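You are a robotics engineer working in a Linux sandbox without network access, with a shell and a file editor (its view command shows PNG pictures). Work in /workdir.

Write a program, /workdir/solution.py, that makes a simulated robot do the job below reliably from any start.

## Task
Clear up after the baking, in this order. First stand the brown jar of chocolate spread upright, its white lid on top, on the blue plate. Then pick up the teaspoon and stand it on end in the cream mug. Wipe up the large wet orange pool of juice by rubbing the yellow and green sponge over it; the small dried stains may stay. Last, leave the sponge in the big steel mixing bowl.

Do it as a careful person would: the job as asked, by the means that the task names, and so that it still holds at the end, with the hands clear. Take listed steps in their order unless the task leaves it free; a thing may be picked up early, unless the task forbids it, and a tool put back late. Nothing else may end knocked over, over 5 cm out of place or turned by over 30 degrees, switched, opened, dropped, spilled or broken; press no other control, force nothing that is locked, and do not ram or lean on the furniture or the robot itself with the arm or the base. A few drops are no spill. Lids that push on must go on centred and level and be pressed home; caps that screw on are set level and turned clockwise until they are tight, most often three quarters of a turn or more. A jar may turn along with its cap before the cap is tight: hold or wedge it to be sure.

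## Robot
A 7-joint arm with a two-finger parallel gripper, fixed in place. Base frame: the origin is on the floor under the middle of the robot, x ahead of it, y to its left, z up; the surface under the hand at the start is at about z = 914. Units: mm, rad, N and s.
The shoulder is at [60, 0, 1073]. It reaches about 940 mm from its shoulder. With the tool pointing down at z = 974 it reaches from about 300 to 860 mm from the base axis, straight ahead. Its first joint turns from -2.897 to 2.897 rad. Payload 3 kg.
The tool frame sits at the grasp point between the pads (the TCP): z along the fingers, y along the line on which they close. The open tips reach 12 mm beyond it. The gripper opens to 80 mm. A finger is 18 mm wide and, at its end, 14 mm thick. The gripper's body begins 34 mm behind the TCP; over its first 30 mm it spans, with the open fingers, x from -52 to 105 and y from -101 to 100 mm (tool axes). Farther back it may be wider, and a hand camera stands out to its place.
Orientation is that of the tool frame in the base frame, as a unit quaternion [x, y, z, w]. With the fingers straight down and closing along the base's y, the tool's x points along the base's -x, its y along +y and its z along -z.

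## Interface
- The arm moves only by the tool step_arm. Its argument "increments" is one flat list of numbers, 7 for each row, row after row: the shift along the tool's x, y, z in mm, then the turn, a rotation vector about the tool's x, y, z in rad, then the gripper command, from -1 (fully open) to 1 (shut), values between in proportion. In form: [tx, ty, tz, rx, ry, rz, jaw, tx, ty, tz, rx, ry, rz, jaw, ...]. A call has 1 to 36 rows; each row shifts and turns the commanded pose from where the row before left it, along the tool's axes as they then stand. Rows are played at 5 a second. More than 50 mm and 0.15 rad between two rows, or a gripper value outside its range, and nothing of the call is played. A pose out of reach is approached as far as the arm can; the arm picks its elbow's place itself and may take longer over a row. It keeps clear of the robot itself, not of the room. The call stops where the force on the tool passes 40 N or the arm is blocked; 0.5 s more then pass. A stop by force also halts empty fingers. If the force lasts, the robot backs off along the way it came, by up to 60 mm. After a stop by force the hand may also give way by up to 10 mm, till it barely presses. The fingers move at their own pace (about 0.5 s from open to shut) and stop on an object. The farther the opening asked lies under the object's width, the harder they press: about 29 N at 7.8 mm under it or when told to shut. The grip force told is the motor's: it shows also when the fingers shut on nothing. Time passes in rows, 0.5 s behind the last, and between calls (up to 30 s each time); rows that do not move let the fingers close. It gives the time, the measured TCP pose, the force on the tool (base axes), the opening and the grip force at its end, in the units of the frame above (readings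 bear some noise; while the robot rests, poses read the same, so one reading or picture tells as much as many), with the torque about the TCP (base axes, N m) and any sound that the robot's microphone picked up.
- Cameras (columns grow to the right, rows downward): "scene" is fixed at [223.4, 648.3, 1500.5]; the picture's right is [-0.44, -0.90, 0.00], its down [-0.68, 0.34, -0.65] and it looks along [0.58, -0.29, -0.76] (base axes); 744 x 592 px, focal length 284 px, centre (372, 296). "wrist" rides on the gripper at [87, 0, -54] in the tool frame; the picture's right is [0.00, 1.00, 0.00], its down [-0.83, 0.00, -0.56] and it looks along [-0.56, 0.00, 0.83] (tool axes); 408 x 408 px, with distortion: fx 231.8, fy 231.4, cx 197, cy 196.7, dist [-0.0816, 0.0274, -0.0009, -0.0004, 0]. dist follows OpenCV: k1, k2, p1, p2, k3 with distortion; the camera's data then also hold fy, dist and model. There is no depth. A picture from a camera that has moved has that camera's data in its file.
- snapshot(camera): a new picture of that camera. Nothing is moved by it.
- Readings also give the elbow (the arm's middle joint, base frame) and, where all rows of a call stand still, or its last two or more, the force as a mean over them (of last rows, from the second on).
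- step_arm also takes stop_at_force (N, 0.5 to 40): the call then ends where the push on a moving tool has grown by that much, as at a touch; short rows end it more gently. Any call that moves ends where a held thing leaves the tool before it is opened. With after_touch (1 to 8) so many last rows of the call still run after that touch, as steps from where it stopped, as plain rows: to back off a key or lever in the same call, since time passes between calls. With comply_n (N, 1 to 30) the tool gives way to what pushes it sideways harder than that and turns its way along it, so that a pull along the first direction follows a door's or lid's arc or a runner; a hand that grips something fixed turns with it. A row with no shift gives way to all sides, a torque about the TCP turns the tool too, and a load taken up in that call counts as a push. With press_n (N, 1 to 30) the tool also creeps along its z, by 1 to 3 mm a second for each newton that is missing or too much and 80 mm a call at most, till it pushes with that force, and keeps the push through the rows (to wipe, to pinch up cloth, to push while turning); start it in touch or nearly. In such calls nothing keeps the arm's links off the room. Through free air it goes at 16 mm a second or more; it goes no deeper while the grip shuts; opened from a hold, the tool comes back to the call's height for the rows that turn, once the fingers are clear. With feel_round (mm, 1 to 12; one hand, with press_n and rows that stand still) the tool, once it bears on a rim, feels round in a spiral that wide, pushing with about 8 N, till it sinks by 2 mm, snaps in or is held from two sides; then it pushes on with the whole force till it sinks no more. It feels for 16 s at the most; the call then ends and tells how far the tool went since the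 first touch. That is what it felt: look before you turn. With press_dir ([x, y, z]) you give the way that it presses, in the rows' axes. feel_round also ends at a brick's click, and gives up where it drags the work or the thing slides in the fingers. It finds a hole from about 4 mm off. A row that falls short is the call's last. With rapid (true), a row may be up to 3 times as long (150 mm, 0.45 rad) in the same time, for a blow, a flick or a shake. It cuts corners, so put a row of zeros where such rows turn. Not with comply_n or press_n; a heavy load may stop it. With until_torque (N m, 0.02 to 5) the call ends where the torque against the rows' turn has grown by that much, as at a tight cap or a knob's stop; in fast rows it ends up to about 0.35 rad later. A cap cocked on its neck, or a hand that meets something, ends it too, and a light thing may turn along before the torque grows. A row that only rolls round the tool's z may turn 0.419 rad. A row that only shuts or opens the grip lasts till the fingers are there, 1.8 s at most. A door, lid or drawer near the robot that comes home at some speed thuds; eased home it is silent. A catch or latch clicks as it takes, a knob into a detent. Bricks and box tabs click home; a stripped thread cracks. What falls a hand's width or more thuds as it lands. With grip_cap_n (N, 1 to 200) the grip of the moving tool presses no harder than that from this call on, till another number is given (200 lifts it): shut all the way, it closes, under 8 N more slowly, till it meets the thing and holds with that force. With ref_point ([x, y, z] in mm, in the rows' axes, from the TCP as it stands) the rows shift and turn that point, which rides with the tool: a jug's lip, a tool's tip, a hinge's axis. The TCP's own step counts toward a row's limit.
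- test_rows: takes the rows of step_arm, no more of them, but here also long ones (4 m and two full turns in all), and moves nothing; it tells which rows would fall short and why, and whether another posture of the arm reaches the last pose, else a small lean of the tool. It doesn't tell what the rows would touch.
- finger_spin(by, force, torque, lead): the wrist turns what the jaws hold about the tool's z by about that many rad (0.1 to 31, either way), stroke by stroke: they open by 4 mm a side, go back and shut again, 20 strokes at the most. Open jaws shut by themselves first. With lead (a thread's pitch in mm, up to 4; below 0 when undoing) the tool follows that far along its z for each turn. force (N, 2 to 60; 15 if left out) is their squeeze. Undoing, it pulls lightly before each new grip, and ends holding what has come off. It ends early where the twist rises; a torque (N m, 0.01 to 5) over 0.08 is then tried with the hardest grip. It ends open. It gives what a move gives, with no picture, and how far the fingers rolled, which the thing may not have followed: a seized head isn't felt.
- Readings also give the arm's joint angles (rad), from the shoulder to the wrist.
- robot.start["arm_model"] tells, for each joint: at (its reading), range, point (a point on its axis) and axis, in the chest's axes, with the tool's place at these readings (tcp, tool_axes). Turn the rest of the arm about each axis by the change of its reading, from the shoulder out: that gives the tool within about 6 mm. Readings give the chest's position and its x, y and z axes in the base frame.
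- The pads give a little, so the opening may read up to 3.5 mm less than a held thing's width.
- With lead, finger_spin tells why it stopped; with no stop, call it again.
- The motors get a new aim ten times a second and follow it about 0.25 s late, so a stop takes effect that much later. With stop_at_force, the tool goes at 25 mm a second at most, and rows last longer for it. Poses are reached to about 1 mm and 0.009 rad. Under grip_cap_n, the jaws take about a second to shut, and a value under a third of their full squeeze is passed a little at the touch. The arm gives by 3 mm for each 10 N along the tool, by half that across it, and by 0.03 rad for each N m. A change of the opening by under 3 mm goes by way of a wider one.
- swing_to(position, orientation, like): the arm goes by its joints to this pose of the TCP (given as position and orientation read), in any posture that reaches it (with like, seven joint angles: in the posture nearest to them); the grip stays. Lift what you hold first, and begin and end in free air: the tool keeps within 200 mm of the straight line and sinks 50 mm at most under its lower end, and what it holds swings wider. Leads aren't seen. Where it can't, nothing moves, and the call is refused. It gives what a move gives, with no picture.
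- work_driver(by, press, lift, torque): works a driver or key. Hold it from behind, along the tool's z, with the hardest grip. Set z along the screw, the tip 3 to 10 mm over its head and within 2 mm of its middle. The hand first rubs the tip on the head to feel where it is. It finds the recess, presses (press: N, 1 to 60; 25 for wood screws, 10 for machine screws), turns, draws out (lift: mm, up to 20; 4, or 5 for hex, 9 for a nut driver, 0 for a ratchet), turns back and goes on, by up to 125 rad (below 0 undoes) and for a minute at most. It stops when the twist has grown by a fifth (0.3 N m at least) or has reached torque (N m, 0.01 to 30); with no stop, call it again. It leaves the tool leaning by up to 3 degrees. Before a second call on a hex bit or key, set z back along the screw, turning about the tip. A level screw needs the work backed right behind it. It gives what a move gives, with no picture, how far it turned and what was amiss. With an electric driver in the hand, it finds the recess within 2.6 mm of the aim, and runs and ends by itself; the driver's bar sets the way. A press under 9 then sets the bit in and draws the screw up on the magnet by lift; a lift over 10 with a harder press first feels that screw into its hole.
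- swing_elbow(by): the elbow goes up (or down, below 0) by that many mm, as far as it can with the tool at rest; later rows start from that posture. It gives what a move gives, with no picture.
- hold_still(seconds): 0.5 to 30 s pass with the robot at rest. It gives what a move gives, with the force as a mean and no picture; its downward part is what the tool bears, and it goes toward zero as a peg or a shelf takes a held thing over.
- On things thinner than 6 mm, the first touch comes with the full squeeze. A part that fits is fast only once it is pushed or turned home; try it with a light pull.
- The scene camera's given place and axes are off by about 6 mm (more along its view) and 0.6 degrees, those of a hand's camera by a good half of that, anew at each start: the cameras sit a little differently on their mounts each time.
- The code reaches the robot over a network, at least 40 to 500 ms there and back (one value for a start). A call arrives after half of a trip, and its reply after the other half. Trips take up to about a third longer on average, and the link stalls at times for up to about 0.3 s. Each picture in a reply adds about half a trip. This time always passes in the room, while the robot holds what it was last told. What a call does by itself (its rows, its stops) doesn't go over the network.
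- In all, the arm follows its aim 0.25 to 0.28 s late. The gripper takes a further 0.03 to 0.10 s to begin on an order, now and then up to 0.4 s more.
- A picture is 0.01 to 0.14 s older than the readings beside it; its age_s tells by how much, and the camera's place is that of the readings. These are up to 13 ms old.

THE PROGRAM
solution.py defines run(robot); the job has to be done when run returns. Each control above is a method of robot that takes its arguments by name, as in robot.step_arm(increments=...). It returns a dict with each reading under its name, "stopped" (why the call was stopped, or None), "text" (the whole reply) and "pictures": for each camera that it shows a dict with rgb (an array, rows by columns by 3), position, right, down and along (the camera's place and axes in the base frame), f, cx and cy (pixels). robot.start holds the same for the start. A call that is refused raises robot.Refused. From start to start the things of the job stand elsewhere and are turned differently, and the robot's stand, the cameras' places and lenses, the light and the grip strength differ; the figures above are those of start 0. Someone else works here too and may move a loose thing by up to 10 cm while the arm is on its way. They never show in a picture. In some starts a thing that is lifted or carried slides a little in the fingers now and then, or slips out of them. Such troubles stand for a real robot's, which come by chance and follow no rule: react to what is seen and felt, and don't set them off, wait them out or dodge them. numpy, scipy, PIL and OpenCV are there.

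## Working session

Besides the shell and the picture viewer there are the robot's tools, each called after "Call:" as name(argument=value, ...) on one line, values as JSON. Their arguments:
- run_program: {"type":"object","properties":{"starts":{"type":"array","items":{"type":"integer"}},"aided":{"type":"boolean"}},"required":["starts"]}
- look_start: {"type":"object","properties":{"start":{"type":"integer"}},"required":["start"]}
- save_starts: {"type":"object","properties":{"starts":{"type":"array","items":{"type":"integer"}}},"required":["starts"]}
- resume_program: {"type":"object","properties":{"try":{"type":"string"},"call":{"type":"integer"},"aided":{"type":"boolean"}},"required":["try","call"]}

Start 0 reads:
time: 0.0
position: [385.4, 134.9, 1281.2]
orientation: [0.0, 1.0, 0.0, 0.0]
ft_force: [0.2, 0.0, 0.5]
wrist_torque: [0.0, 0.02, -0.01]
width: 80.0
grasp_force: 0.0
joint angles: [0.253, -0.613, 0.093, 2.11, 0.054, 1.642, 0.332]
elbow: [-51.1, -22.5, 1376.1]
chest position: [0.0, -0.1, 1073.1]
chest axes: [[1.0, 0.0, 0.0], [0.0, 1.0, 0.0], [0.0, 0.0, 1.0]]
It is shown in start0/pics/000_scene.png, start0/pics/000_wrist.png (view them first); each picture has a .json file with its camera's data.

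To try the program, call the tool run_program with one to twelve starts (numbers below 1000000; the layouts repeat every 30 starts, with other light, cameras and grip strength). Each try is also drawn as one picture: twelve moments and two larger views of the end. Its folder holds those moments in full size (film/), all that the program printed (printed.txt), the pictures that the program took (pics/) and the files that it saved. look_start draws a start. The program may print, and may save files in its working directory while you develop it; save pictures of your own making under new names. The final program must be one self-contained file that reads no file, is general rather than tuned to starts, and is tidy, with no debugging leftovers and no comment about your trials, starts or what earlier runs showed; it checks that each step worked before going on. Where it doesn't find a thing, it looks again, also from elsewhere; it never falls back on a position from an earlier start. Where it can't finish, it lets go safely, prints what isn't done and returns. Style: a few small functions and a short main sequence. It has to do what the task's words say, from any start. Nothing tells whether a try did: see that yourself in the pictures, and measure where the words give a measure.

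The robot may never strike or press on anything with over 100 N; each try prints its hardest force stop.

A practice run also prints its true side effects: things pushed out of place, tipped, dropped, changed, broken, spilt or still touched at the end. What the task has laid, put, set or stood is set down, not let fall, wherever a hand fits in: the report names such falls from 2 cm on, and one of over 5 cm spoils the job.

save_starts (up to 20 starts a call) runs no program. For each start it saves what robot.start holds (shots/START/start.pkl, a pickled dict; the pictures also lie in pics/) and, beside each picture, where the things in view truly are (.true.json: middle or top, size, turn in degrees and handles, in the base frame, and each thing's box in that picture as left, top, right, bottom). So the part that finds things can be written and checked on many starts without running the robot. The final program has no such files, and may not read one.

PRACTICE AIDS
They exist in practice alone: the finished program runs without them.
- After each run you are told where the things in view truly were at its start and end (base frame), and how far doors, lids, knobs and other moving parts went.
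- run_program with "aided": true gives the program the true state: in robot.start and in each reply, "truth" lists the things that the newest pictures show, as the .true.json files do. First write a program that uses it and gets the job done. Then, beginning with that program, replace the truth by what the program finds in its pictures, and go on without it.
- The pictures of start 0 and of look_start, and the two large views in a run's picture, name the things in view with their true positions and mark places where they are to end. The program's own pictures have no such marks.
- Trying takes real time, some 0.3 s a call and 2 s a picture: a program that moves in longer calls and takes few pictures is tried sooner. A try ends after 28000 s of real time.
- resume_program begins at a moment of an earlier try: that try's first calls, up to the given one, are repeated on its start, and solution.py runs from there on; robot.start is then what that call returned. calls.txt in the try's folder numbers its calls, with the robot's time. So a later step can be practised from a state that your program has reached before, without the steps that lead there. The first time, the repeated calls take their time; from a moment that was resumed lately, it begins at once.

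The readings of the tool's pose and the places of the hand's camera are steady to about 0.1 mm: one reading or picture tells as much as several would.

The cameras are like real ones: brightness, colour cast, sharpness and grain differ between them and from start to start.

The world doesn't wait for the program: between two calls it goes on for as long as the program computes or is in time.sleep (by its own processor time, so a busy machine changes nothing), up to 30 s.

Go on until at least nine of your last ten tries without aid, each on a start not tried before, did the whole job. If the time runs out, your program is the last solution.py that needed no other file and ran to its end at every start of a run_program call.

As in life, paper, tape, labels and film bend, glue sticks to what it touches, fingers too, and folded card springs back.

```bash
cd /workdir; ls -laR . | head -50; cat start0/pics/*.json; nproc; free -g; python3 -c "import sys,cv2,numpy,scipy;print(sys.version,cv2.__version__,numpy.__version__,scipy.__version__)"; pip list 2>/dev/null
```

```text
.:
total 16
drwxr-xr-x  4 agent agent 4096 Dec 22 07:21 .
drwxr-xr-x 22 root  root  4096 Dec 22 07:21 ..
drwxr-xr-x  2 agent agent 4096 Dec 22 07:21 pics
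drwxr-xr-x  3 agent agent 4096 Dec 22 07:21 start0

./pics:
total 8
drwxr-xr-x 2 agent agent 4096 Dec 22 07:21 .
drwxr-xr-x 4 agent agent 4096 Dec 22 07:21 ..

./start0:
total 12
drwxr-xr-x 3 agent agent 4096 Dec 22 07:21 .
drwxr-xr-x 4 agent agent 4096 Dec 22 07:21 ..
drwxr-xr-x 2 agent agent 4096 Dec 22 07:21 pics

./start0/pics:
total 824
drwxr-xr-x 2 agent agent   4096 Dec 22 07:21 .
drwxr-xr-x 3 agent agent   4096 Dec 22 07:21 ..
-rw-r--r-- 1 agent agent    196 Jan  1  1970 000_scene.json
-rw-r--r-- 1 agent agent 603173 Jan  1  1970 000_scene.png
-rw-r--r-- 1 agent agent    275 Jan  1  1970 000_wrist.json
-rw-r--r-- 1 agent agent 220707 Jan  1  1970 000_wrist.png
{"position": [223.4, 648.3, 1500.5], "right": [-0.4416, -0.8972, 0.0], "down": [-0.6849, 0.3371, -0.646], "along": [0.5796, -0.2853, -0.7634], "f": 283.6, "cx": 372.0, "cy": 296.0, "age_s": 0.038}{"position": [298.7, 135.5, 1335.4], "right": [-0.0003, 1.0, -0.0009], "down": [0.8268, 0.0007, 0.5625], "along": [0.5625, -0.0006, -0.8268], "f": 231.8, "cx": 197.0, "cy": 196.7, "fy": 231.4, "dist": [-0.0816, 0.0274, -0.0009, -0.0004, 0], "model": "radial", "age_s": 0.037}2
               total        used        free      shared  buff/cache   available
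Mem:               3           0           3           0           0           3
Swap:              0           0           0
3.13.15 (main, Aug  5 2026, 12:25:43) [GCC 15.3.0] 4.12.0 2.3.5 1.16.1
```

View /workdir/start0/pics/000_scene.png

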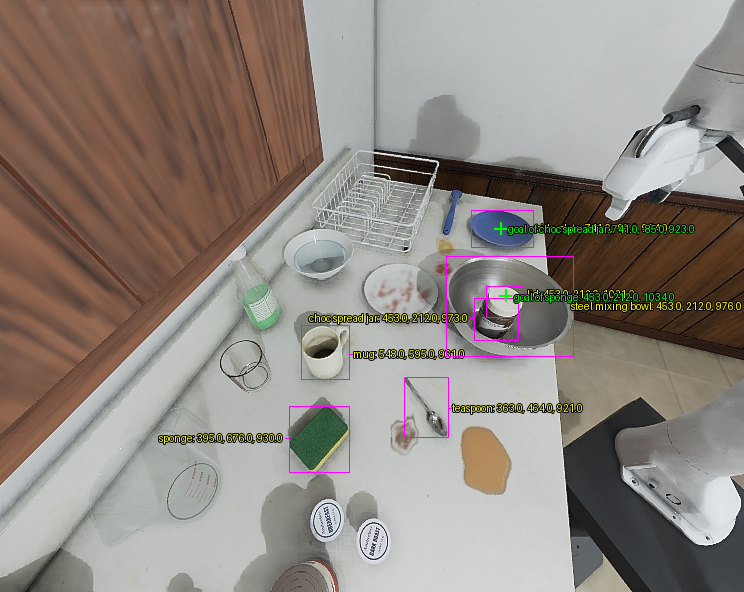

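View /workdir/start0/pics/000_wrist.png

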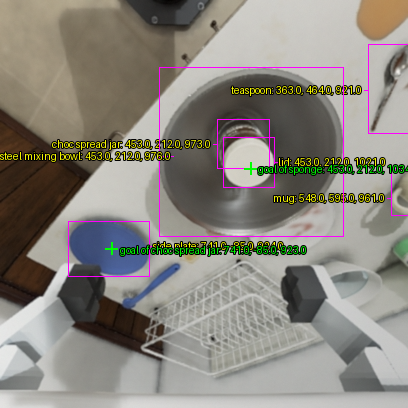

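Call:
save_starts(starts=[0,1,2,3,4,5,6,7,8,9,10,11,12,13,14,15,16,17,18,19])

```text
shots/0: start.pkl, pics/000_scene.true.json, pics/000_wrist.true.json
shots/1: start.pkl, pics/000_scene.true.json, pics/000_wrist.true.json
shots/2: start.pkl, pics/000_scene.true.json, pics/000_wrist.true.json
shots/3: start.pkl, pics/000_scene.true.json, pics/000_wrist.true.json
shots/4: start.pkl, pics/000_scene.true.json, pics/000_wrist.true.json
shots/5: start.pkl, pics/000_scene.true.json, pics/000_wrist.true.json
shots/6: start.pkl, pics/000_scene.true.json, pics/000_wrist.true.json
shots/7: start.pkl, pics/000_scene.true.json, pics/000_wrist.true.json
shots/8: start.pkl, pics/000_scene.true.json, pics/000_wrist.true.json
shots/9: start.pkl, pics/000_scene.true.json, pics/000_wrist.true.json
shots/10: start.pkl, pics/000_scene.true.json, pics/000_wrist.true.json
shots/11: start.pkl, pics/000_scene.true.json, pics/000_wrist.true.json
shots/12: start.pkl, pics/000_scene.true.json, pics/000_wrist.true.json
shots/13: start.pkl, pics/000_scene.true.json, pics/000_wrist.true.json
shots/14: start.pkl, pics/000_scene.true.json, pics/000_wrist.true.json
shots/15: start.pkl, pics/000_scene.true.json, pics/000_wrist.true.json
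shots/16: start.pkl, pics/000_scene.true.json, pics/000_wrist.true.json
shots/17: start.pkl, pics/000_scene.true.json, pics/000_wrist.true.json
shots/18: start.pkl, pics/000_scene.true.json, pics/000_wrist.true.json
shots/19: start.pkl, pics/000_scene.true.json, pics/000_wrist.true.json
```

```bash
cd /workdir; ls -R shots/0; cat shots/0/pics/000_scene.true.json; echo; cat shots/0/pics/000_wrist.true.json; echo; python3 -c "
import pickle
d=pickle.load(open('shots/0/start.pkl','rb'))
for k,v in d.items():
    if k=='pictures':
        for c,p in v.items():
            print(c,{a:(b if a!='rgb' else b.shape) for a,b in p.items()})
    else: print(k,repr(v))
"
```

```text
shots/0:
pics
start.pkl

shots/0/pics:
000_scene.json
000_scene.png
000_scene.true.json
000_wrist.json
000_wrist.png
000_wrist.true.json
{"time_s": 0.0, "things": [{"name": "choc spread jar", "centre": [453.0, 212.0, 973.0], "size": [78.0, 78.0, 110.0], "yaw": -45.0, "tilt": 0, "foot_top_z": [918.0, 1028.0], "box": [474, 298, 518, 340]}, {"name": "side plate", "centre": [741.0, -85.0, 924.0], "size": [200.0, 197.0, 20.0], "yaw": -62.0, "tilt": 0, "foot_top_z": [914.0, 934.0], "box": [471, 210, 533, 247]}, {"name": "teaspoon", "centre": [363.0, 464.0, 921.0], "size": [140.0, 29.0, 14.0], "yaw": -177.0, "tilt": 0, "foot_top_z": [914.0, 928.0], "handles": [[383.0, 465.0, 921.0]], "box": [404, 377, 448, 437]}, {"name": "mug", "centre": [548.0, 595.0, 961.0], "size": [116.0, 78.0, 95.0], "yaw": -66.0, "tilt": 0, "foot_top_z": [914.0, 1009.0], "handles": [[570.0, 546.0, 969.0]], "box": [301, 325, 349, 379]}, {"name": "sponge", "centre": [395.0, 676.0, 930.0], "corners": [[405.0, 729.0, 943.0], [350.0, 706.0, 917.0], [384.0, 623.0, 917.0], [440.0, 646.0, 931.0]], "top_z": 946.0, "box": [289, 406, 349, 472]}, {"name":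 "steel mixing bowl", "centre": [453.0, 212.0, 976.0], "size": [260.0, 256.0, 125.0], "yaw": -45.0, "tilt": 0, "foot_top_z": [914.0, 1039.0], "box": [446, 256, 573, 356]}, {"name": "lid", "centre": [453.0, 212.0, 1021.0], "size": [74.0, 73.0, 20.0], "yaw": -45.0, "tilt": 0, "foot_top_z": [1011.0, 1031.0], "box": [486, 286, 523, 317]}]}
{"time_s": 0.0, "things": [{"name": "choc spread jar", "centre": [453.0, 212.0, 973.0], "size": [78.0, 78.0, 110.0], "yaw": -45.0, "tilt": 0, "foot_top_z": [918.0, 1028.0], "box": [217, 119, 269, 168]}, {"name": "side plate", "centre": [741.0, -85.0, 924.0], "size": [200.0, 197.0, 20.0], "yaw": -62.0, "tilt": 0, "foot_top_z": [914.0, 934.0], "box": [68, 221, 149, 276]}, {"name": "teaspoon", "centre": [363.0, 464.0, 921.0], "size": [140.0, 29.0, 14.0], "yaw": -177.0, "tilt": 0, "foot_top_z": [914.0, 928.0], "handles": [[383.0, 465.0, 921.0]], "box": [368, 44, 412, 133]}, {"name": "mug", "centre": [548.0, 595.0, 961.0], "size": [116.0, 78.0, 95.0], "yaw": -66.0, "tilt": 0, "foot_top_z": [914.0, 1009.0], "handles": [[570.0, 546.0, 969.0]], "box": [391, 169, 413, 215]}, {"name": "sponge", "centre": [395.0, 676.0, 930.0], "corners": [[405.0, 729.0, 943.0], [350.0, 706.0, 917.0], [384.0, 623.0, 917.0], [440.0, 646.0, 931.0]], "top_z": 946.0}, {"name": "steel mixing bowl", "centre": [453.0, 212.0, 976.0], "size": [260.0, 256.0, 125.0], "yaw": -45.0, "tilt": 0, "foot_top_z": [914.0, 1039.0], "box": [159, 67, 343, 236]}, {"name": "lid", "centre": [453.0, 212.0, 1021.0], "size": [74.0, 73.0, 20.0], "yaw": -45.0, "tilt": 0, "foot_top_z": [1011.0, 1031.0], "box": [223, 137, 274, 187]}]}
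stopped None
text 'time: 0.0\nposition: [385.4, 134.9, 1281.2]\norientation: [0.0, 1.0, 0.0, 0.0]\nft_force: [0.2, 0.0, 0.5]\nwrist_torque: [0.0, 0.02, -0.01]\nwidth: 80.0\ngrasp_force: 0.0\njoint angles: [0.253, -0.613, 0.093, 2.11, 0.054, 1.642, 0.332]\nelbow: [-51.1, -22.5, 1376.1]\nchest position: [0.0, -0.1, 1073.1]\nchest axes: [[1.0, 0.0, 0.0], [0.0, 1.0, 0.0], [0.0, 0.0, 1.0]]'
time 0.0
position [385.4, 134.9, 1281.2]
orientation [0.0, 1.0, 0.0, 0.0]
ft_force [0.2, 0.0, 0.5]
wrist_torque [0.0, 0.02, -0.01]
width 80.0
grasp_force 0.0
joint angles [0.253, -0.613, 0.093, 2.11, 0.054, 1.642, 0.332]
elbow [-51.1, -22.5, 1376.1]
chest position [0.0, -0.1, 1073.1]
chest axes [[1.0, 0.0, 0.0], [0.0, 1.0, 0.0], [0.0, 0.0, 1.0]]
scene {'position': array([ 223.4,  648.3, 1500.5]), 'right': array([-0.4416, -0.8972,  0.    ]), 'down': array([-0.6849,  0.3371, -0.646 ]), 'along': array([ 0.5796, -0.2853, -0.7634]), 'f': 283.6, 'cx': 372.0, 'cy': 296.0, 'age_s': 0.038, 'rgb': (592, 744, 3)}
wrist {'position': array([ 298.7,  135.5, 1335.4]), 'right': array([-3.e-04,  1.e+00, -9.e-04]), 'down': array([8.268e-01, 7.000e-04, 5.625e-01]), 'along': array([ 5.625e-01, -6.000e-04, -8.268e-01]), 'f': 231.8, 'cx': 197.0, 'cy': 196.7, 'fy': 231.4, 'dist': array([-0.0816,  0.0274, -0.0009, -0.0004,  0.    ]), 'model': 'radial', 'age_s': 0.037, 'rgb': (408, 408, 3)}
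arm_model {'at': [0.25272, -0.61296, 0.09303, 2.11045, 0.05358, 1.64166, 0.33249], 'range': [[-2.86234, 2.86234], [-1.72788, 1.72788], [-2.86234, 2.86234], [0.10472, 3.03687], [-2.86234, 2.86234], [-0.57596, 3.12414], [-3.64774, 2.07694]], 'point': [[60.0, 0.0, 0.0], [60.0, 0.0, 0.0], [-116.0, -45.4, 258.5], [-52.9, -21.2, 305.7], [302.2, 106.1, 415.2], [302.2, 106.1, 415.2], [385.4, 134.8, 308.2]], 'axis': [[0.0, 0.0, 1.0], [-0.25, 0.9682, 0.0], [-0.557, -0.1438, 0.818], [-0.3224, 0.9451, -0.0534], [0.9428, 0.3257, 0.071], [-0.3265, 0.9452, 0.0], [0.0002, 0.0, -1.0]], 'slides': [False, False, False, False, False, False, False], 'tcp': [385.4, 134.8, 208.2], 'tool_axes': [[-1.0, -0.0002, -0.0002], [-0.0002, 1.0, 0.0], [0.0002, 0.0, -1.0]]}
```

Call:
save_starts(starts=[20,21,22,23,24,25,26,27,28,29,30,31,32,33,34,35,36,37,38,39])

```text
shots/20: start.pkl, pics/000_scene.true.json, pics/000_wrist.true.json
shots/21: start.pkl, pics/000_scene.true.json, pics/000_wrist.true.json
shots/22: start.pkl, pics/000_scene.true.json, pics/000_wrist.true.json
shots/23: start.pkl, pics/000_scene.true.json, pics/000_wrist.true.json
shots/24: start.pkl, pics/000_scene.true.json, pics/000_wrist.true.json
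shots/25: start.pkl, pics/000_scene.true.json, pics/000_wrist.true.json
shots/26: start.pkl, pics/000_scene.true.json, pics/000_wrist.true.json
shots/27: start.pkl, pics/000_scene.true.json, pics/000_wrist.true.json
shots/28: start.pkl, pics/000_scene.true.json, pics/000_wrist.true.json
shots/29: start.pkl, pics/000_scene.true.json, pics/000_wrist.true.json
shots/30: start.pkl, pics/000_scene.true.json, pics/000_wrist.true.json
shots/31: start.pkl, pics/000_scene.true.json, pics/000_wrist.true.json
shots/32: start.pkl, pics/000_scene.true.json, pics/000_wrist.true.json
shots/33: start.pkl, pics/000_scene.true.json, pics/000_wrist.true.json
shots/34: start.pkl, pics/000_scene.true.json, pics/000_wrist.true.json
shots/35: start.pkl, pics/000_scene.true.json, pics/000_wrist.true.json
shots/36: start.pkl, pics/000_scene.true.json, pics/000_wrist.true.json
shots/37: start.pkl, pics/000_scene.true.json, pics/000_wrist.true.json
shots/38: start.pkl, pics/000_scene.true.json, pics/000_wrist.true.json
shots/39: start.pkl, pics/000_scene.true.json, pics/000_wrist.true.json
```

```bash
cd /workdir; mkdir -p dev; cat > dev/mont.py <<'E'
import sys,cv2,numpy as np,pickle
def load(s): return pickle.load(open(f'/workdir/shots/{s}/start.pkl','rb'))
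def mont(ims,cols):
    h=max(i.shape[0] for i in ims);w=max(i.shape[1] for i in ims)
    rows=(len(ims)+cols-1)//cols
    o=np.zeros((rows*h,cols*w,3),np.uint8)
    for k,i in enumerate(ims): o[k//cols*h:k//cols*h+i.shape[0],k%cols*w:k%cols*w+i.shape[1]]=i
    return o
if __name__=='__main__':
    cam=sys.argv[1];cols=int(sys.argv[2]);ims=[]
    for s in sys.argv[3:]:
        i=load(s)['pictures'][cam]['rgb'][:,:,::-1].copy()
        cv2.putText(i,s,(5,25),0,0.9,(0,255,255),2);ims.append(i)
    cv2.imwrite('/workdir/dev/m.png',mont(ims,cols))
E
python3 dev/mont.py scene 2 1 2 3 4 5 6
python3 - <<'E'
import json,pickle
for s in range(20):
    t=json.load(open(f'/workdir/shots/{s}/pics/000_scene.true.json'))['things']
    d=pickle.load(open(f'/workdir/shots/{s}/start.pkl','rb'))
    print(s,d['position'],d['chest position'],d['pictures']['scene']['position'],d['pictures']['scene']['f'],d['pictures']['scene']['along'])
    for x in t: print('    ',x['name'],x['centre'],x.get('size'),x.get('yaw'),x.get('tilt'),x.get('foot_top_z'),x.get('handles',''),x.get('corners',''))
E
```

```text
0 [385.4, 134.9, 1281.2] [0.0, -0.1, 1073.1] [ 223.4  648.3 1500.5] 283.6 [ 0.5796 -0.2853 -0.7634]
     choc spread jar [453.0, 212.0, 973.0] [78.0, 78.0, 110.0] -45.0 0 [918.0, 1028.0]  
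     side plate [741.0, -85.0, 924.0] [200.0, 197.0, 20.0] -62.0 0 [914.0, 934.0]  
     teaspoon [363.0, 464.0, 921.0] [140.0, 29.0, 14.0] -177.0 0 [914.0, 928.0] [[383.0, 465.0, 921.0]] 
     mug [548.0, 595.0, 961.0] [116.0, 78.0, 95.0] -66.0 0 [914.0, 1009.0] [[570.0, 546.0, 969.0]] 
     sponge [395.0, 676.0, 930.0] None None None None  [[405.0, 729.0, 943.0], [350.0, 706.0, 917.0], [384.0, 623.0, 917.0], [440.0, 646.0, 931.0]]
     steel mixing bowl [453.0, 212.0, 976.0] [260.0, 256.0, 125.0] -45.0 0 [914.0, 1039.0]  
     lid [453.0, 212.0, 1021.0] [74.0, 73.0, 20.0] -45.0 0 [1011.0, 1031.0]  
1 [182.2, 334.2, 1348.5] [-0.1, -0.0, 1073.0] [ 220.6  647.1 1660. ] 358.6 [ 0.1088 -0.5057 -0.8558]
     choc spread jar [488.0, 177.0, 973.0] [78.0, 78.0, 110.0] -45.0 0 [918.0, 1028.0]  
     side plate [718.0, -65.0, 924.0] [200.0, 197.0, 20.0] -52.0 0 [914.0, 934.0]  
     teaspoon [422.0, 390.0, 921.0] [140.0, 29.0, 14.0] -163.0 0 [914.0, 928.0] [[441.0, 396.0, 921.0]] 
     mug [548.0, 544.0, 961.0] [116.0, 78.0, 95.0] 111.0 0 [914.0, 1009.0] [[529.0, 594.0, 969.0]] 
     sponge [378.0, 567.0, 930.0] None None None None  [[425.0, 593.0, 931.0], [371.0, 620.0, 917.0], [331.0, 540.0, 917.0], [385.0, 513.0, 917.0]]
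     steel mixing bowl [488.0, 177.0, 976.0] [260.0, 256.0, 125.0] -45.0 0 [914.0, 1039.0]  
2 [290.7, -335.3, 1314.5] [-0.1, 0.1, 1073.1] [ 399.2 -647.5 1659.7] 377.6 [-0.1408  0.4311 -0.8913]
     choc spread jar [420.0, -170.0, 973.0] [78.0, 78.0, 110.0] -90.0 0 [918.0, 1028.0]  
     side plate [368.0, -502.0, 924.0] [200.0, 197.0, 20.0] -118.0 0 [914.0, 934.0]  
     teaspoon [564.0, 116.0, 921.0] [140.0, 29.0, 14.0] 52.0 0 [914.0, 928.0] [[552.0, 100.0, 921.0]] 
     mug [855.0, -35.0, 961.0] [116.0, 78.0, 95.0] 63.0 0 [914.0, 1009.0] [[880.0, 12.0, 969.0]] 
     sponge [703.0, 95.0, 930.0] None None None None  [[753.0, 115.0, 931.0], [666.0, 134.0, 943.0], [653.0, 75.0, 917.0], [740.0, 56.0, 917.0]]
     steel mixing bowl [420.0, -170.0, 976.0] [260.0, 256.0, 125.0] -90.0 0 [914.0, 1039.0]  
     lid [420.0, -170.0, 1021.0] [74.0, 73.0, 20.0] -90.0 0 [1011.0, 1031.0]  
3 [368.3, 140.6, 1360.0] [-0.1, 0.1, 1072.9] [ 222.1 -496.8 1660.6] 282.7 [ 0.3678  0.5595 -0.7427]
     choc spread jar [520.0, -220.0, 973.0] [78.0, 78.0, 110.0] -90.0 0 [918.0, 1028.0]  
     side plate [536.0, -468.0, 924.0] [200.0, 197.0, 20.0] -177.0 0 [914.0, 934.0]  
     teaspoon [679.0, 4.0, 921.0] [140.0, 29.0, 14.0] -119.0 0 [914.0, 928.0] [[688.0, 21.0, 921.0]] 
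     mug [921.0, -63.0, 961.0] [116.0, 78.0, 95.0] 102.0 0 [914.0, 1009.0] [[910.0, -10.0, 969.0]] 
     sponge [780.0, 60.0, 930.0] None None None None  [[818.0, 98.0, 917.0], [759.0, 110.0, 917.0], [742.0, 22.0, 931.0], [801.0, 10.0, 917.0]]
     steel mixing bowl [520.0, -220.0, 976.0] [260.0, 256.0, 125.0] -90.0 0 [914.0, 1039.0]  
4 [533.7, 82.4, 1270.7] [0.1, -0.1, 1073.0] [ 222.   498.4 1659.8] 283.0 [ 0.3564 -0.2752 -0.8929]
     choc spread jar [488.0, 177.0, 973.0] [78.0, 78.0, 110.0] -45.0 0 [918.0, 1028.0]  
     side plate [733.0, -84.0, 924.0] [200.0, 197.0, 20.0] -38.0 0 [914.0, 934.0]  
     teaspoon [567.0, 462.0, 921.0] [140.0, 29.0, 14.0] 147.0 0 [914.0, 928.0] [[583.0, 452.0, 921.0]] 
     mug [699.0, 580.0, 961.0] [116.0, 78.0, 95.0] 31.0 0 [914.0, 1009.0] [[745.0, 607.0, 969.0]] 
     sponge [375.0, 585.0, 930.0] None None None None  [[428.0, 574.0, 931.0], [366.0, 638.0, 943.0], [323.0, 596.0, 917.0], [385.0, 532.0, 917.0]]
     steel mixing bowl [488.0, 177.0, 976.0] [260.0, 256.0, 125.0] -45.0 0 [914.0, 1039.0]  
     lid [488.0, 177.0, 1021.0] [74.0, 73.0, 20.0] -45.0 0 [1011.0, 1031.0]  
     side plate [686.0, 318.0, 924.0] [200.0, 197.0, 20.0] -45.0 0 [914.0, 934.0]  
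5 [366.7, 226.7, 1337.6] [-0.0, -0.0, 1072.9] [ 222.7  498.2 1660.1] 299.3 [ 0.4532 -0.3092 -0.836 ]
     choc spread jar [417.0, 177.0, 973.0] [78.0, 78.0, 110.0] -45.0 0 [918.0, 1028.0]  
     side plate [677.0, -113.0, 924.0] [200.0, 197.0, 20.0] 164.0 0 [914.0, 934.0]  
     teaspoon [286.0, 429.0, 921.0] [140.0, 29.0, 14.0] -61.0 0 [914.0, 928.0] [[277.0, 446.0, 921.0]] 
     mug [567.0, 568.0, 961.0] [116.0, 78.0, 95.0] 50.0 0 [914.0, 1009.0] [[602.0, 609.0, 969.0]] 
     sponge [455.0, 421.0, 930.0] None None None None  [[500.0, 452.0, 917.0], [444.0, 474.0, 931.0], [411.0, 391.0, 943.0], [467.0, 369.0, 917.0]]
     steel mixing bowl [417.0, 177.0, 976.0] [260.0, 256.0, 125.0] -45.0 0 [914.0, 1039.0]  
     lid [417.0, 177.0, 1021.0] [74.0, 73.0, 20.0] -45.0 0 [1011.0, 1031.0]  
6 [412.7, 98.5, 1282.9] [0.1, -0.2, 1073.0] [ 223.6 -649.  1660.5] 249.3 [ 0.6226  0.167  -0.7645]
     choc spread jar [420.0, -270.0, 973.0] [78.0, 78.0, 110.0] -90.0 0 [918.0, 1028.0]  
     side plate [387.0, -647.0, 924.0] [200.0, 197.0, 20.0] -43.0 0 [914.0, 934.0]  
     teaspoon [587.0, -15.0, 921.0] [140.0, 29.0, 14.0] 174.0 0 [914.0, 928.0] [[606.0, -17.0, 921.0]] 
     mug [688.0, -121.0, 961.0] [116.0, 78.0, 95.0] -81.0 0 [914.0, 1009.0] [[696.0, -174.0, 969.0]] 
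     sponge [725.0, 38.0, 930.0] None None None None  [[760.0, 79.0, 917.0], [700.0, 86.0, 917.0], [690.0, -4.0, 943.0], [750.0, -10.0, 917.0]]
     steel mixing bowl [420.0, -270.0, 976.0] [260.0, 256.0, 125.0] -90.0 0 [914.0, 1039.0]  
     can lid [630.0, 290.0, 1024.0] [73.0, 73.0, 2.0] -90.0 0 [1022.0, 1025.0]  
     coffee pod [565.0, 205.0, 936.0] [51.0, 51.0, 45.0] -90.0 0 [914.0, 959.0]  
     pod jar lid [590.0, 390.0, 1028.0] [102.0, 102.0, 23.0] -28.0 0 [1016.0, 1039.0]  
     coffee pod [640.0, 205.0, 936.0] [51.0, 51.0, 45.0] -50.0 0 [914.0, 959.0]  
     food can [630.0, 290.0, 968.0] [74.0, 74.0, 108.0] -90.0 0 [914.0, 1022.0]  
     lid [420.0, -270.0, 1021.0] [74.0, 73.0, 20.0] -90.0 0 [1011.0, 1031.0]  
7 [523.6, 159.7, 1269.4] [0.1, -0.1, 1073.1] [ 223.2  648.5 1660.3] 356.0 [ 0.5347 -0.257  -0.805 ]
     choc spread jar [523.0, 142.0, 973.0] [78.0, 78.0, 110.0] -45.0 0 [918.0, 1028.0]  
     side plate [717.0, -127.0, 924.0] [200.0, 197.0, 20.0] -20.0 0 [914.0, 934.0]  
     teaspoon [563.0, 605.0, 921.0] [140.0, 29.0, 14.0] 97.0 0 [914.0, 928.0] [[566.0, 586.0, 921.0]] 
     mug [647.0, 481.0, 961.0] [116.0, 78.0, 95.0] 38.0 0 [914.0, 1009.0] [[689.0, 514.0, 969.0]] 
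     sponge [393.0, 511.0, 930.0] None None None None  [[446.0, 518.0, 917.0], [365.0, 557.0, 917.0], [340.0, 503.0, 917.0], [420.0, 464.0, 931.0]]
     steel mixing bowl [523.0, 142.0, 976.0] [260.0, 256.0, 125.0] -45.0 0 [914.0, 1039.0]  
     lid [523.0, 142.0, 1021.0] [74.0, 73.0, 20.0] -45.0 0 [1011.0, 1031.0]  
     side plate [721.0, 283.0, 924.0] [200.0, 197.0, 20.0] -45.0 0 [914.0, 934.0]  
8 [465.7, 233.0, 1320.3] [0.0, -0.2, 1072.9] [  53.  -497.9 1660.4] 301.4 [ 0.5079  0.3518 -0.7863]
     choc spread jar [420.0, -170.0, 973.0] [78.0, 78.0, 110.0] -90.0 0 [918.0, 1028.0]  
     side plate [407.0, -604.0, 924.0] [200.0, 197.0, 20.0] -103.0 0 [914.0, 934.0]  
     teaspoon [561.0, 118.0, 921.0] [140.0, 29.0, 14.0] -54.0 0 [914.0, 928.0] [[550.0, 134.0, 921.0]] 
     mug [706.0, 6.0, 961.0] [116.0, 78.0, 95.0] -168.0 0 [914.0, 1009.0] [[653.0, -5.0, 969.0]] 
     sponge [689.0, 127.0, 930.0] None None None None  [[734.0, 157.0, 943.0], [678.0, 180.0, 917.0], [644.0, 97.0, 917.0], [700.0, 74.0, 931.0]]
     steel mixing bowl [420.0, -170.0, 976.0] [260.0, 256.0, 125.0] -90.0 0 [914.0, 1039.0]  
     can lid [630.0, 390.0, 1024.0] [73.0, 73.0, 2.0] -90.0 0 [1022.0, 1025.0]  
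     coffee pod [565.0, 305.0, 936.0] [51.0, 51.0, 45.0] -90.0 0 [914.0, 959.0]  
     pod jar lid [590.0, 490.0, 1028.0] [102.0, 102.0, 23.0] -28.0 0 [1016.0, 1039.0]  
     coffee pod [640.0, 305.0, 936.0] [51.0, 51.0, 45.0] -50.0 0 [914.0, 959.0]  
     food can [630.0, 390.0, 968.0] [74.0, 74.0, 108.0] -90.0 0 [914.0, 1022.0]  
9 [197.9, 486.0, 1287.5] [0.1, -0.0, 1073.0] [ 219.5  646.3 1660.5] 282.7 [-0.08   -0.6403 -0.7639]
     choc spread jar [523.0, 141.0, 973.0] [78.0, 78.0, 110.0] -45.0 0 [918.0, 1028.0]  
     side plate [759.0, -134.0, 924.0] [200.0, 197.0, 20.0] -8.0 0 [914.0, 934.0]  
     teaspoon [503.0, 384.0, 921.0] [140.0, 29.0, 14.0] 68.0 0 [914.0, 928.0] [[496.0, 366.0, 921.0]] 
     mug [549.0, 574.0, 961.0] [116.0, 78.0, 95.0] -167.0 0 [914.0, 1009.0] [[497.0, 561.0, 969.0]] 
     sponge [360.0, 525.0, 930.0] None None None None  [[413.0, 536.0, 917.0], [371.0, 578.0, 917.0], [307.0, 515.0, 943.0], [349.0, 473.0, 917.0]]
     steel mixing bowl [523.0, 141.0, 976.0] [260.0, 256.0, 125.0] -45.0 0 [914.0, 1039.0]  
     can lid [276.0, 686.0, 1024.0] [73.0, 73.0, 2.0] -45.0 0 [1022.0, 1025.0]  
     pod jar lid [177.0, 728.0, 1028.0] [102.0, 102.0, 23.0] 17.0 0 [1016.0, 1039.0]  
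     coffee pod [290.0, 580.0, 936.0] [51.0, 51.0, 45.0] -45.0 0 [914.0, 959.0]  
     food can [276.0, 686.0, 968.0] [74.0, 74.0, 108.0] -45.0 0 [914.0, 1022.0]  
     coffee pod [343.0, 633.0, 936.0] [51.0, 51.0, 45.0] -5.0 0 [914.0, 959.0]  
     pod jar [177.0, 728.0, 975.0] [102.0, 100.0, 122.0] 17.0 0 [914.0, 1036.0]  
10 [298.4, 229.7, 1263.0] [-0.0, -0.0, 1072.9] [ 223.   648.5 1660.2] 332.3 [ 0.5093 -0.2532 -0.8225]
     choc spread jar [453.0, 212.0, 973.0] [78.0, 78.0, 110.0] -45.0 0 [918.0, 1028.0]  
     side plate [665.0, -66.0, 924.0] [200.0, 197.0, 20.0] -115.0 0 [914.0, 934.0]  
     teaspoon [459.0, 524.0, 921.0] [140.0, 29.0, 14.0] 153.0 0 [914.0, 928.0] [[476.0, 515.0, 921.0]] 
     mug [620.0, 605.0, 961.0] [116.0, 78.0, 95.0] 93.0 0 [914.0, 1009.0] [[617.0, 658.0, 969.0]] 
     sponge [276.0, 533.0, 930.0] None None None None  [[330.0, 530.0, 931.0], [258.0, 584.0, 943.0], [222.0, 536.0, 917.0], [293.0, 482.0, 917.0]]
     steel mixing bowl [453.0, 212.0, 976.0] [260.0, 256.0, 125.0] -45.0 0 [914.0, 1039.0]  
     lid [453.0, 212.0, 1021.0] [74.0, 73.0, 20.0] -45.0 0 [1011.0, 1031.0]  
11 [494.7, 67.5, 1308.0] [0.1, -0.1, 1072.9] [ 223.8  499.5 1660.5] 273.9 [ 0.6432 -0.0858 -0.7609]
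     choc spread jar [488.0, 177.0, 973.0] [78.0, 78.0, 110.0] -45.0 0 [918.0, 1028.0]  
     side plate [663.0, -63.0, 924.0] [200.0, 197.0, 20.0] 81.0 0 [914.0, 934.0]  
     teaspoon [307.0, 535.0, 921.0] [140.0, 29.0, 14.0] -131.0 0 [914.0, 928.0] [[319.0, 549.0, 921.0]] 
     mug [676.0, 566.0, 961.0] [116.0, 78.0, 95.0] 16.0 0 [914.0, 1009.0] [[728.0, 582.0, 969.0]] 
     sponge [426.0, 393.0, 930.0] None None None None  [[480.0, 394.0, 917.0], [404.0, 442.0, 931.0], [372.0, 392.0, 917.0], [448.0, 344.0, 917.0]]
     steel mixing bowl [488.0, 177.0, 976.0] [260.0, 256.0, 125.0] -45.0 0 [914.0, 1039.0]  
     lid [488.0, 177.0, 1021.0] [74.0, 73.0, 20.0] -45.0 0 [1011.0, 1031.0]  
12 [96.8, 398.9, 1356.6] [-0.1, -0.0, 1072.9] [ 220.6  498.2 1659.5] 361.0 [ 0.1054 -0.3123 -0.9441]
     choc spread jar [417.0, 177.0, 973.0] [78.0, 78.0, 110.0] -45.0 0 [918.0, 1028.0]  
     side plate [611.0, -55.0, 924.0] [200.0, 197.0, 20.0] 54.0 0 [914.0, 934.0]  
     teaspoon [358.0, 398.0, 921.0] [140.0, 29.0, 14.0] -99.0 0 [914.0, 928.0] [[361.0, 417.0, 921.0]] 
     mug [599.0, 600.0, 961.0] [116.0, 78.0, 95.0] -112.0 0 [914.0, 1009.0] [[579.0, 550.0, 969.0]] 
     sponge [251.0, 517.0, 930.0] None None None None  [[269.0, 568.0, 917.0], [211.0, 553.0, 931.0], [232.0, 466.0, 943.0], [291.0, 481.0, 917.0]]
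     steel mixing bowl [417.0, 177.0, 976.0] [260.0, 256.0, 125.0] -45.0 0 [914.0, 1039.0]  
13 [473.9, -51.9, 1307.1] [-0.0, -0.0, 1073.0] [ 221.4  646.6 1660.5] 309.2 [ 0.2386 -0.5881 -0.7728]
     choc spread jar [488.0, 177.0, 973.0] [78.0, 78.0, 110.0] -45.0 0 [918.0, 1028.0]  
     side plate [629.0, -70.0, 924.0] [200.0, 197.0, 20.0] 135.0 0 [914.0, 934.0]  
     teaspoon [499.0, 470.0, 921.0] [140.0, 29.0, 14.0] -68.0 0 [914.0, 928.0] [[492.0, 488.0, 921.0]] 
     mug [637.0, 502.0, 961.0] [116.0, 78.0, 95.0] -131.0 0 [914.0, 1009.0] [[602.0, 461.0, 969.0]] 
     sponge [459.0, 625.0, 930.0] None None None None  [[510.0, 641.0, 917.0], [463.0, 678.0, 917.0], [407.0, 608.0, 931.0], [454.0, 571.0, 917.0]]
     steel mixing bowl [488.0, 177.0, 976.0] [260.0, 256.0, 125.0] -45.0 0 [914.0, 1039.0]  
     lid [488.0, 177.0, 1021.0] [74.0, 73.0, 20.0] -45.0 0 [1011.0, 1031.0]  
14 [316.6, -244.5, 1334.7] [-0.2, 0.0, 1073.0] [ 399.1 -498.2 1659.5] 281.1 [-0.1626  0.3101 -0.9367]
     choc spread jar [470.0, -220.0, 973.0] [78.0, 78.0, 110.0] -90.0 0 [918.0, 1028.0]  
     side plate [446.0, -556.0, 924.0] [200.0, 197.0, 20.0] 179.0 0 [914.0, 934.0]  
     teaspoon [583.0, 0.0, 921.0] [140.0, 29.0, 14.0] -102.0 0 [914.0, 928.0] [[587.0, 19.0, 921.0]] 
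     mug [856.0, -36.0, 961.0] [116.0, 78.0, 95.0] 20.0 0 [914.0, 1009.0] [[906.0, -18.0, 969.0]] 
     sponge [693.0, 97.0, 930.0] None None None None  [[745.0, 83.0, 917.0], [726.0, 140.0, 917.0], [641.0, 111.0, 931.0], [660.0, 54.0, 917.0]]
     steel mixing bowl [470.0, -220.0, 976.0] [260.0, 256.0, 125.0] -90.0 0 [914.0, 1039.0]  
     lid [470.0, -220.0, 1021.0] [74.0, 73.0, 20.0] -90.0 0 [1011.0, 1031.0]  
15 [217.0, 362.2, 1313.3] [0.1, -0.1, 1073.0] [ 400.5  497.  1660. ] 253.7 [ 0.0745 -0.5124 -0.8555]
     choc spread jar [523.0, 212.0, 973.0] [78.0, 78.0, 110.0] -45.0 0 [918.0, 1028.0]  
     side plate [701.0, -59.0, 924.0] [200.0, 197.0, 20.0] 33.0 0 [914.0, 934.0]  
     teaspoon [537.0, 438.0, 921.0] [140.0, 29.0, 14.0] -50.0 0 [914.0, 928.0] [[524.0, 452.0, 921.0]] 
     mug [635.0, 587.0, 961.0] [116.0, 78.0, 95.0] 25.0 0 [914.0, 1009.0] [[683.0, 610.0, 969.0]] 
     sponge [460.0, 576.0, 930.0] None None None None  [[472.0, 628.0, 917.0], [406.0, 567.0, 917.0], [447.0, 523.0, 917.0], [513.0, 584.0, 931.0]]
     steel mixing bowl [523.0, 212.0, 976.0] [260.0, 256.0, 125.0] -45.0 0 [914.0, 1039.0]  
     lid [523.0, 212.0, 1021.0] [74.0, 73.0, 20.0] -45.0 0 [1011.0, 1031.0]  
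16 [74.1, 529.9, 1307.8] [-0.0, -0.0, 1072.9] [ 221.   648.8 1659.3] 294.8 [ 0.1718 -0.2087 -0.9628]
     choc spread jar [417.0, 318.0, 973.0] [78.0, 78.0, 110.0] -45.0 0 [918.0, 1028.0]  
     side plate [637.0, 16.0, 924.0] [200.0, 197.0, 20.0] -45.0 0 [914.0, 934.0]  
     teaspoon [321.0, 559.0, 921.0] [140.0, 29.0, 14.0] 152.0 0 [914.0, 928.0] [[338.0, 550.0, 921.0]] 
     mug [595.0, 721.0, 961.0] [116.0, 78.0, 95.0] 66.0 0 [914.0, 1009.0] [[617.0, 770.0, 969.0]] 
     sponge [320.0, 706.0, 930.0] None None None None  [[357.0, 746.0, 917.0], [298.0, 755.0, 931.0], [283.0, 667.0, 943.0], [343.0, 657.0, 917.0]]
     steel mixing bowl [417.0, 318.0, 976.0] [260.0, 256.0, 125.0] -45.0 0 [914.0, 1039.0]  
     coffee pod [184.0, 757.0, 936.0] [51.0, 51.0, 45.0] -45.0 0 [914.0, 959.0]  
     can lid [170.0, 863.0, 1024.0] [73.0, 73.0, 2.0] -45.0 0 [1022.0, 1025.0]  
17 [270.4, -388.6, 1332.1] [-0.0, -0.1, 1073.0] [  54.3  496.2 1503.4] 352.1 [ 0.7173 -0.6437 -0.2666]
     choc spread jar [470.0, -220.0, 973.0] [78.0, 78.0, 110.0] -90.0 0 [918.0, 1028.0]  
     side plate [468.0, -533.0, 924.0] [200.0, 197.0, 20.0] 15.0 0 [914.0, 934.0]  
     teaspoon [582.0, 0.0, 921.0] [140.0, 29.0, 14.0] -94.0 0 [914.0, 928.0] [[583.0, 19.0, 921.0]] 
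     mug [829.0, 83.0, 961.0] [116.0, 78.0, 95.0] -175.0 0 [914.0, 1009.0] [[776.0, 79.0, 969.0]] 
     sponge [675.0, 126.0, 930.0] None None None None  [[707.0, 82.0, 917.0], [703.0, 172.0, 917.0], [643.0, 169.0, 931.0], [647.0, 80.0, 943.0]]
     steel mixing bowl [470.0, -220.0, 976.0] [260.0, 256.0, 125.0] -90.0 0 [914.0, 1039.0]  
     lid [470.0, -220.0, 1021.0] [74.0, 73.0, 20.0] -90.0 0 [1011.0, 1031.0]  
18 [262.7, 303.0, 1275.5] [-0.0, -0.1, 1073.0] [  54.2 -496.6 1662.7] 347.1 [ 0.7193  0.5677 -0.4003]
     choc spread jar [453.0, 212.0, 973.0] [78.0, 78.0, 110.0] -45.0 0 [918.0, 1028.0]  
     side plate [669.0, -45.0, 924.0] [200.0, 197.0, 20.0] -158.0 0 [914.0, 934.0]  
     teaspoon [450.0, 489.0, 921.0] [140.0, 29.0, 14.0] -151.0 0 [914.0, 928.0] [[467.0, 498.0, 921.0]] 
     mug [534.0, 644.0, 961.0] [116.0, 78.0, 95.0] -17.0 0 [914.0, 1009.0] [[585.0, 628.0, 969.0]] 
     sponge [312.0, 544.0, 930.0] None None None None  [[328.0, 595.0, 917.0], [258.0, 539.0, 931.0], [296.0, 492.0, 917.0], [366.0, 549.0, 917.0]]
     steel mixing bowl [453.0, 212.0, 976.0] [260.0, 256.0, 125.0] -45.0 0 [914.0, 1039.0]  
     lid [453.0, 212.0, 1021.0] [74.0, 73.0, 20.0] -45.0 0 [1011.0, 1031.0]  
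19 [420.1, 130.8, 1326.0] [-0.2, -0.0, 1072.8] [ 401.2  498.7 1659.4] 289.8 [ 0.1979 -0.2241 -0.9543]
     choc spread jar [523.0, 212.0, 973.0] [78.0, 78.0, 110.0] -45.0 0 [918.0, 1028.0]  
     side plate [742.0, -31.0, 924.0] [200.0, 197.0, 20.0] -153.0 0 [914.0, 934.0]  
     teaspoon [430.0, 560.0, 921.0] [140.0, 29.0, 14.0] 6.0 0 [914.0, 928.0] [[411.0, 558.0, 921.0]] 
     mug [595.0, 608.0, 961.0] [116.0, 78.0, 95.0] -159.0 0 [914.0, 1009.0] [[545.0, 589.0, 969.0]] 
     sponge [224.0, 541.0, 930.0] None None None None  [[278.0, 541.0, 917.0], [203.0, 591.0, 943.0], [170.0, 541.0, 917.0], [245.0, 491.0, 917.0]]
     steel mixing bowl [523.0, 212.0, 976.0] [260.0, 256.0, 125.0] -45.0 0 [914.0, 1039.0]  
     lid [523.0, 212.0, 1021.0] [74.0, 73.0, 20.0] -45.0 0 [1011.0, 1031.0]  
```

View /workdir/dev/m.png

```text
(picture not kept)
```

```bash
cd /workdir; python3 - <<'E'
import json,pickle,numpy as np
print('counter frame: u = into the counter (from bowl), v = to the left along the counter')
for s in range(30):
    t=json.load(open(f'/workdir/shots/{s}/pics/000_scene.true.json'))['things']
    d=pickle.load(open(f'/workdir/shots/{s}/start.pkl','rb'))
    T={}
    for x in t: T.setdefault(x['name'],x)
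    b=T['steel mixing bowl'];a=np.radians(b['yaw']+90);R=np.array([[np.cos(a),np.sin(a)],[-np.sin(a),np.cos(a)]])
    c=np.array(b['centre'][:2])
    f=lambda p:tuple(int(v) for v in R@(np.array(p[:2])-c))
    r=lambda n:int(np.hypot(*T[n]['centre'][:2]))
    print(s,'yaw',b['yaw'],'base',f([0,0]),'cam',f(d['pictures']['scene']['position']),'hand',f(d['position']),'|',*[f"{n[:6]}{f(T[n]['centre'])}r{r(n)}" for n in ['choc spread jar','side plate','teaspoon','mug','sponge'] if n in T], int(T['mug']['yaw']-np.degrees(a)),int(T['teaspoon']['yaw']-np.degrees(a)))
E
python3 dev/mont.py scene 3 7 8 9 11 12 13 14 16 17 18 20 21; python3 -c "
import cv2;i=cv2.imread('/workdir/dev/m.png');cv2.imwrite('/workdir/dev/m.png',cv2.resize(i,None,fx=.75,fy=.75,interpolation=cv2.INTER_AREA))"
```

```text
counter frame: u = into the counter (from bowl), v = to the left along the counter
0 yaw -45.0 base (-470, 170) cam (146, 470) hand (-102, -6) | choc s(0, 0)r500 side p(-6, -413)r745 teaspo(114, 241)r589 mug(337, 203)r808 sponge(287, 369)r782 -111 -222
1 yaw -45.0 base (-470, 219) cam (143, 521) hand (-105, 327) | choc s(0, 0)r519 side p(-8, -333)r720 teaspo(103, 197)r574 mug(301, 217)r772 sponge(197, 353)r681 66 -208
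2 yaw -90.0 base (-420, 170) cam (-20, -477) hand (-129, -165) | choc s(0, 0)r453 side p(-52, -332)r622 teaspo(144, 286)r575 mug(435, 135)r855 sponge(283, 265)r709 63 52
3 yaw -90.0 base (-520, 220) cam (-297, -276) hand (-151, 360) | choc s(0, 0)r564 side p(16, -248)r711 teaspo(159, 224)r679 mug(401, 157)r923 sponge(260, 280)r782 102 -119
4 yaw -45.0 base (-470, 219) cam (39, 415) hand (-34, -99) | choc s(0, 0)r519 side p(-11, -357)r737 teaspo(257, 145)r731 mug(434, 135)r908 sponge(208, 368)r694 -14 102
5 yaw -45.0 base (-420, 169) cam (89, 364) hand (0, 70) | choc s(0, 0)r453 side p(-21, -388)r686 teaspo(85, 270)r515 mug(382, 170)r802 sponge(199, 145)r619 5 -106
6 yaw -90.0 base (-420, 270) cam (-196, -379) hand (-7, 368) | choc s(0, 0)r499 side p(-33, -377)r753 teaspo(167, 255)r587 mug(268, 149)r698 sponge(305, 308)r725 -81 174
7 yaw -45.0 base (-470, 269) cam (146, 570) hand (12, 12) | choc s(0, 0)r541 side p(-53, -327)r728 teaspo(355, 299)r826 mug(327, 152)r806 sponge(168, 352)r644 -7 52
8 yaw -90.0 base (-420, 170) cam (-367, -327) hand (45, 403) | choc s(0, 0)r453 side p(-13, -434)r728 teaspo(141, 288)r573 mug(286, 176)r706 sponge(269, 297)r700 -168 -54
9 yaw -45.0 base (-469, 270) cam (142, 571) hand (14, 473) | choc s(0, 0)r541 side p(-27, -361)r770 teaspo(157, 185)r632 mug(324, 287)r794 sponge(156, 386)r636 -212 23
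10 yaw -45.0 base (-470, 170) cam (146, 471) hand (-96, 121) | choc s(0, 0)r500 side p(-46, -346)r668 teaspo(224, 216)r696 mug(395, 159)r866 sponge(101, 352)r600 48 108
11 yaw -45.0 base (-470, 219) cam (41, 414) hand (-72, -82) | choc s(0, 0)r519 side p(-45, -293)r665 teaspo(125, 381)r616 mug(408, 142)r881 sponge(108, 196)r579 -29 -176
12 yaw -45.0 base (-420, 169) cam (88, 365) hand (-69, 383) | choc s(0, 0)r453 side p(-26, -301)r613 teaspo(114, 197)r535 mug(427, 170)r847 sponge(123, 357)r574 -157 -144
13 yaw -45.0 base (-470, 219) cam (143, 520) hand (-171, -151) | choc s(0, 0)r519 side p(-74, -274)r632 teaspo(214, 199)r685 mug(335, 124)r811 sponge(296, 337)r775 -176 -113
14 yaw -90.0 base (-470, 220) cam (-70, -278) hand (-153, -24) | choc s(0, 0)r518 side p(-24, -336)r712 teaspo(113, 220)r583 mug(386, 184)r856 sponge(223, 317)r699 20 -102
15 yaw -45.0 base (-519, 219) cam (114, 288) hand (-110, 322) | choc s(0, 0)r564 side p(-65, -317)r703 teaspo(169, 149)r692 mug(344, 185)r864 sponge(212, 301)r737 -20 -95
16 yaw -45.0 base (-519, 70) cam (95, 372) hand (-92, 392) | choc s(0, 0)r524 side p(-57, -369)r637 teaspo(102, 238)r644 mug(410, 159)r934 sponge(205, 342)r775 21 107
17 yaw -90.0 base (-470, 220) cam (-415, 716) hand (-199, -168) | choc s(0, 0)r518 side p(-2, -313)r709 teaspo(112, 220)r582 mug(359, 303)r833 sponge(205, 346)r686 -175 -94
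18 yaw -45.0 base (-470, 170) cam (-783, -219) hand (-70, 198) | choc s(0, 0)r500 side p(-28, -334)r670 teaspo(193, 197)r664 mug(362, 248)r836 sponge(135, 334)r627 -62 -196
19 yaw -45.0 base (-519, 219) cam (116, 288) hand (-130, 15) | choc s(0, 0)r564 side p(-16, -326)r742 teaspo(180, 311)r706 mug(330, 229)r850 sponge(21, 444)r585 -204 -39
20 yaw -45.0 base (-469, 19) cam (-78, 335) hand (-5, -120) | choc s(0, 0)r469 side p(-8, -328)r577 teaspo(144, 284)r669 mug(439, 130)r915 sponge(50, 429)r662 -118 54
21 yaw -45.0 base (-420, 220) cam (88, 416) hand (-11, 421) | choc s(0, 0)r474 side p(-56, -352)r678 teaspo(120, 248)r541 mug(318, 188)r739 sponge(269, 365)r704 9 -16
22 yaw -45.0 base (-520, 270) cam (116, 338) hand (-197, 74) | choc s(0, 0)r586 side p(-32, -451)r870 teaspo(151, 199)r675 mug(340, 217)r862 sponge(207, 364)r733 -102 20
23 yaw 0.0 base (-470, 319) cam (177, -78) hand (-81, 334) | choc s(0, 0)r568 side p(-66, -370)r799 teaspo(274, 248)r747 mug(410, 162)r894 sponge(116, 301)r587 77 -203
24 yaw -90.0 base (-470, 220) cam (-70, -278) hand (-143, 31) | choc s(0, 0)r518 side p(-7, -377)r755 teaspo(171, 238)r641 mug(350, 210)r820 sponge(38, 430)r549 114 153
25 yaw -90.0 base (-470, 270) cam (-249, -227) hand (-95, 279) | choc s(0, 0)r542 side p(-30, -466)r857 teaspo(149, 179)r625 mug(400, 143)r879 sponge(157, 320)r628 -82 -162
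26 yaw -45.0 base (-470, 269) cam (37, 466) hand (-114, 474) | choc s(0, 0)r541 side p(-70, -295)r691 teaspo(212, 156)r691 mug(306, 277)r776 sponge(132, 358)r609 -36 16
27 yaw -45.0 base (-470, 219) cam (-662, -286) hand (-173, -196) | choc s(0, 0)r519 side p(-20, -323)r705 teaspo(262, 164)r734 mug(362, 181)r833 sponge(159, 304)r635 112 80
28 yaw -45.0 base (-420, 169) cam (88, 365) hand (-62, 290) | choc s(0, 0)r453 side p(-21, -303)r618 teaspo(294, 127)r716 mug(298, 254)r723 sponge(243, 388)r698 -53 -1
29 yaw -45.0 base (-420, 220) cam (-614, -286) hand (-61, -157) | choc s(0, 0)r474 side p(-36, -417)r745 teaspo(144, 355)r580 mug(324, 225)r744 sponge(46, 478)r532 -165 -197
```

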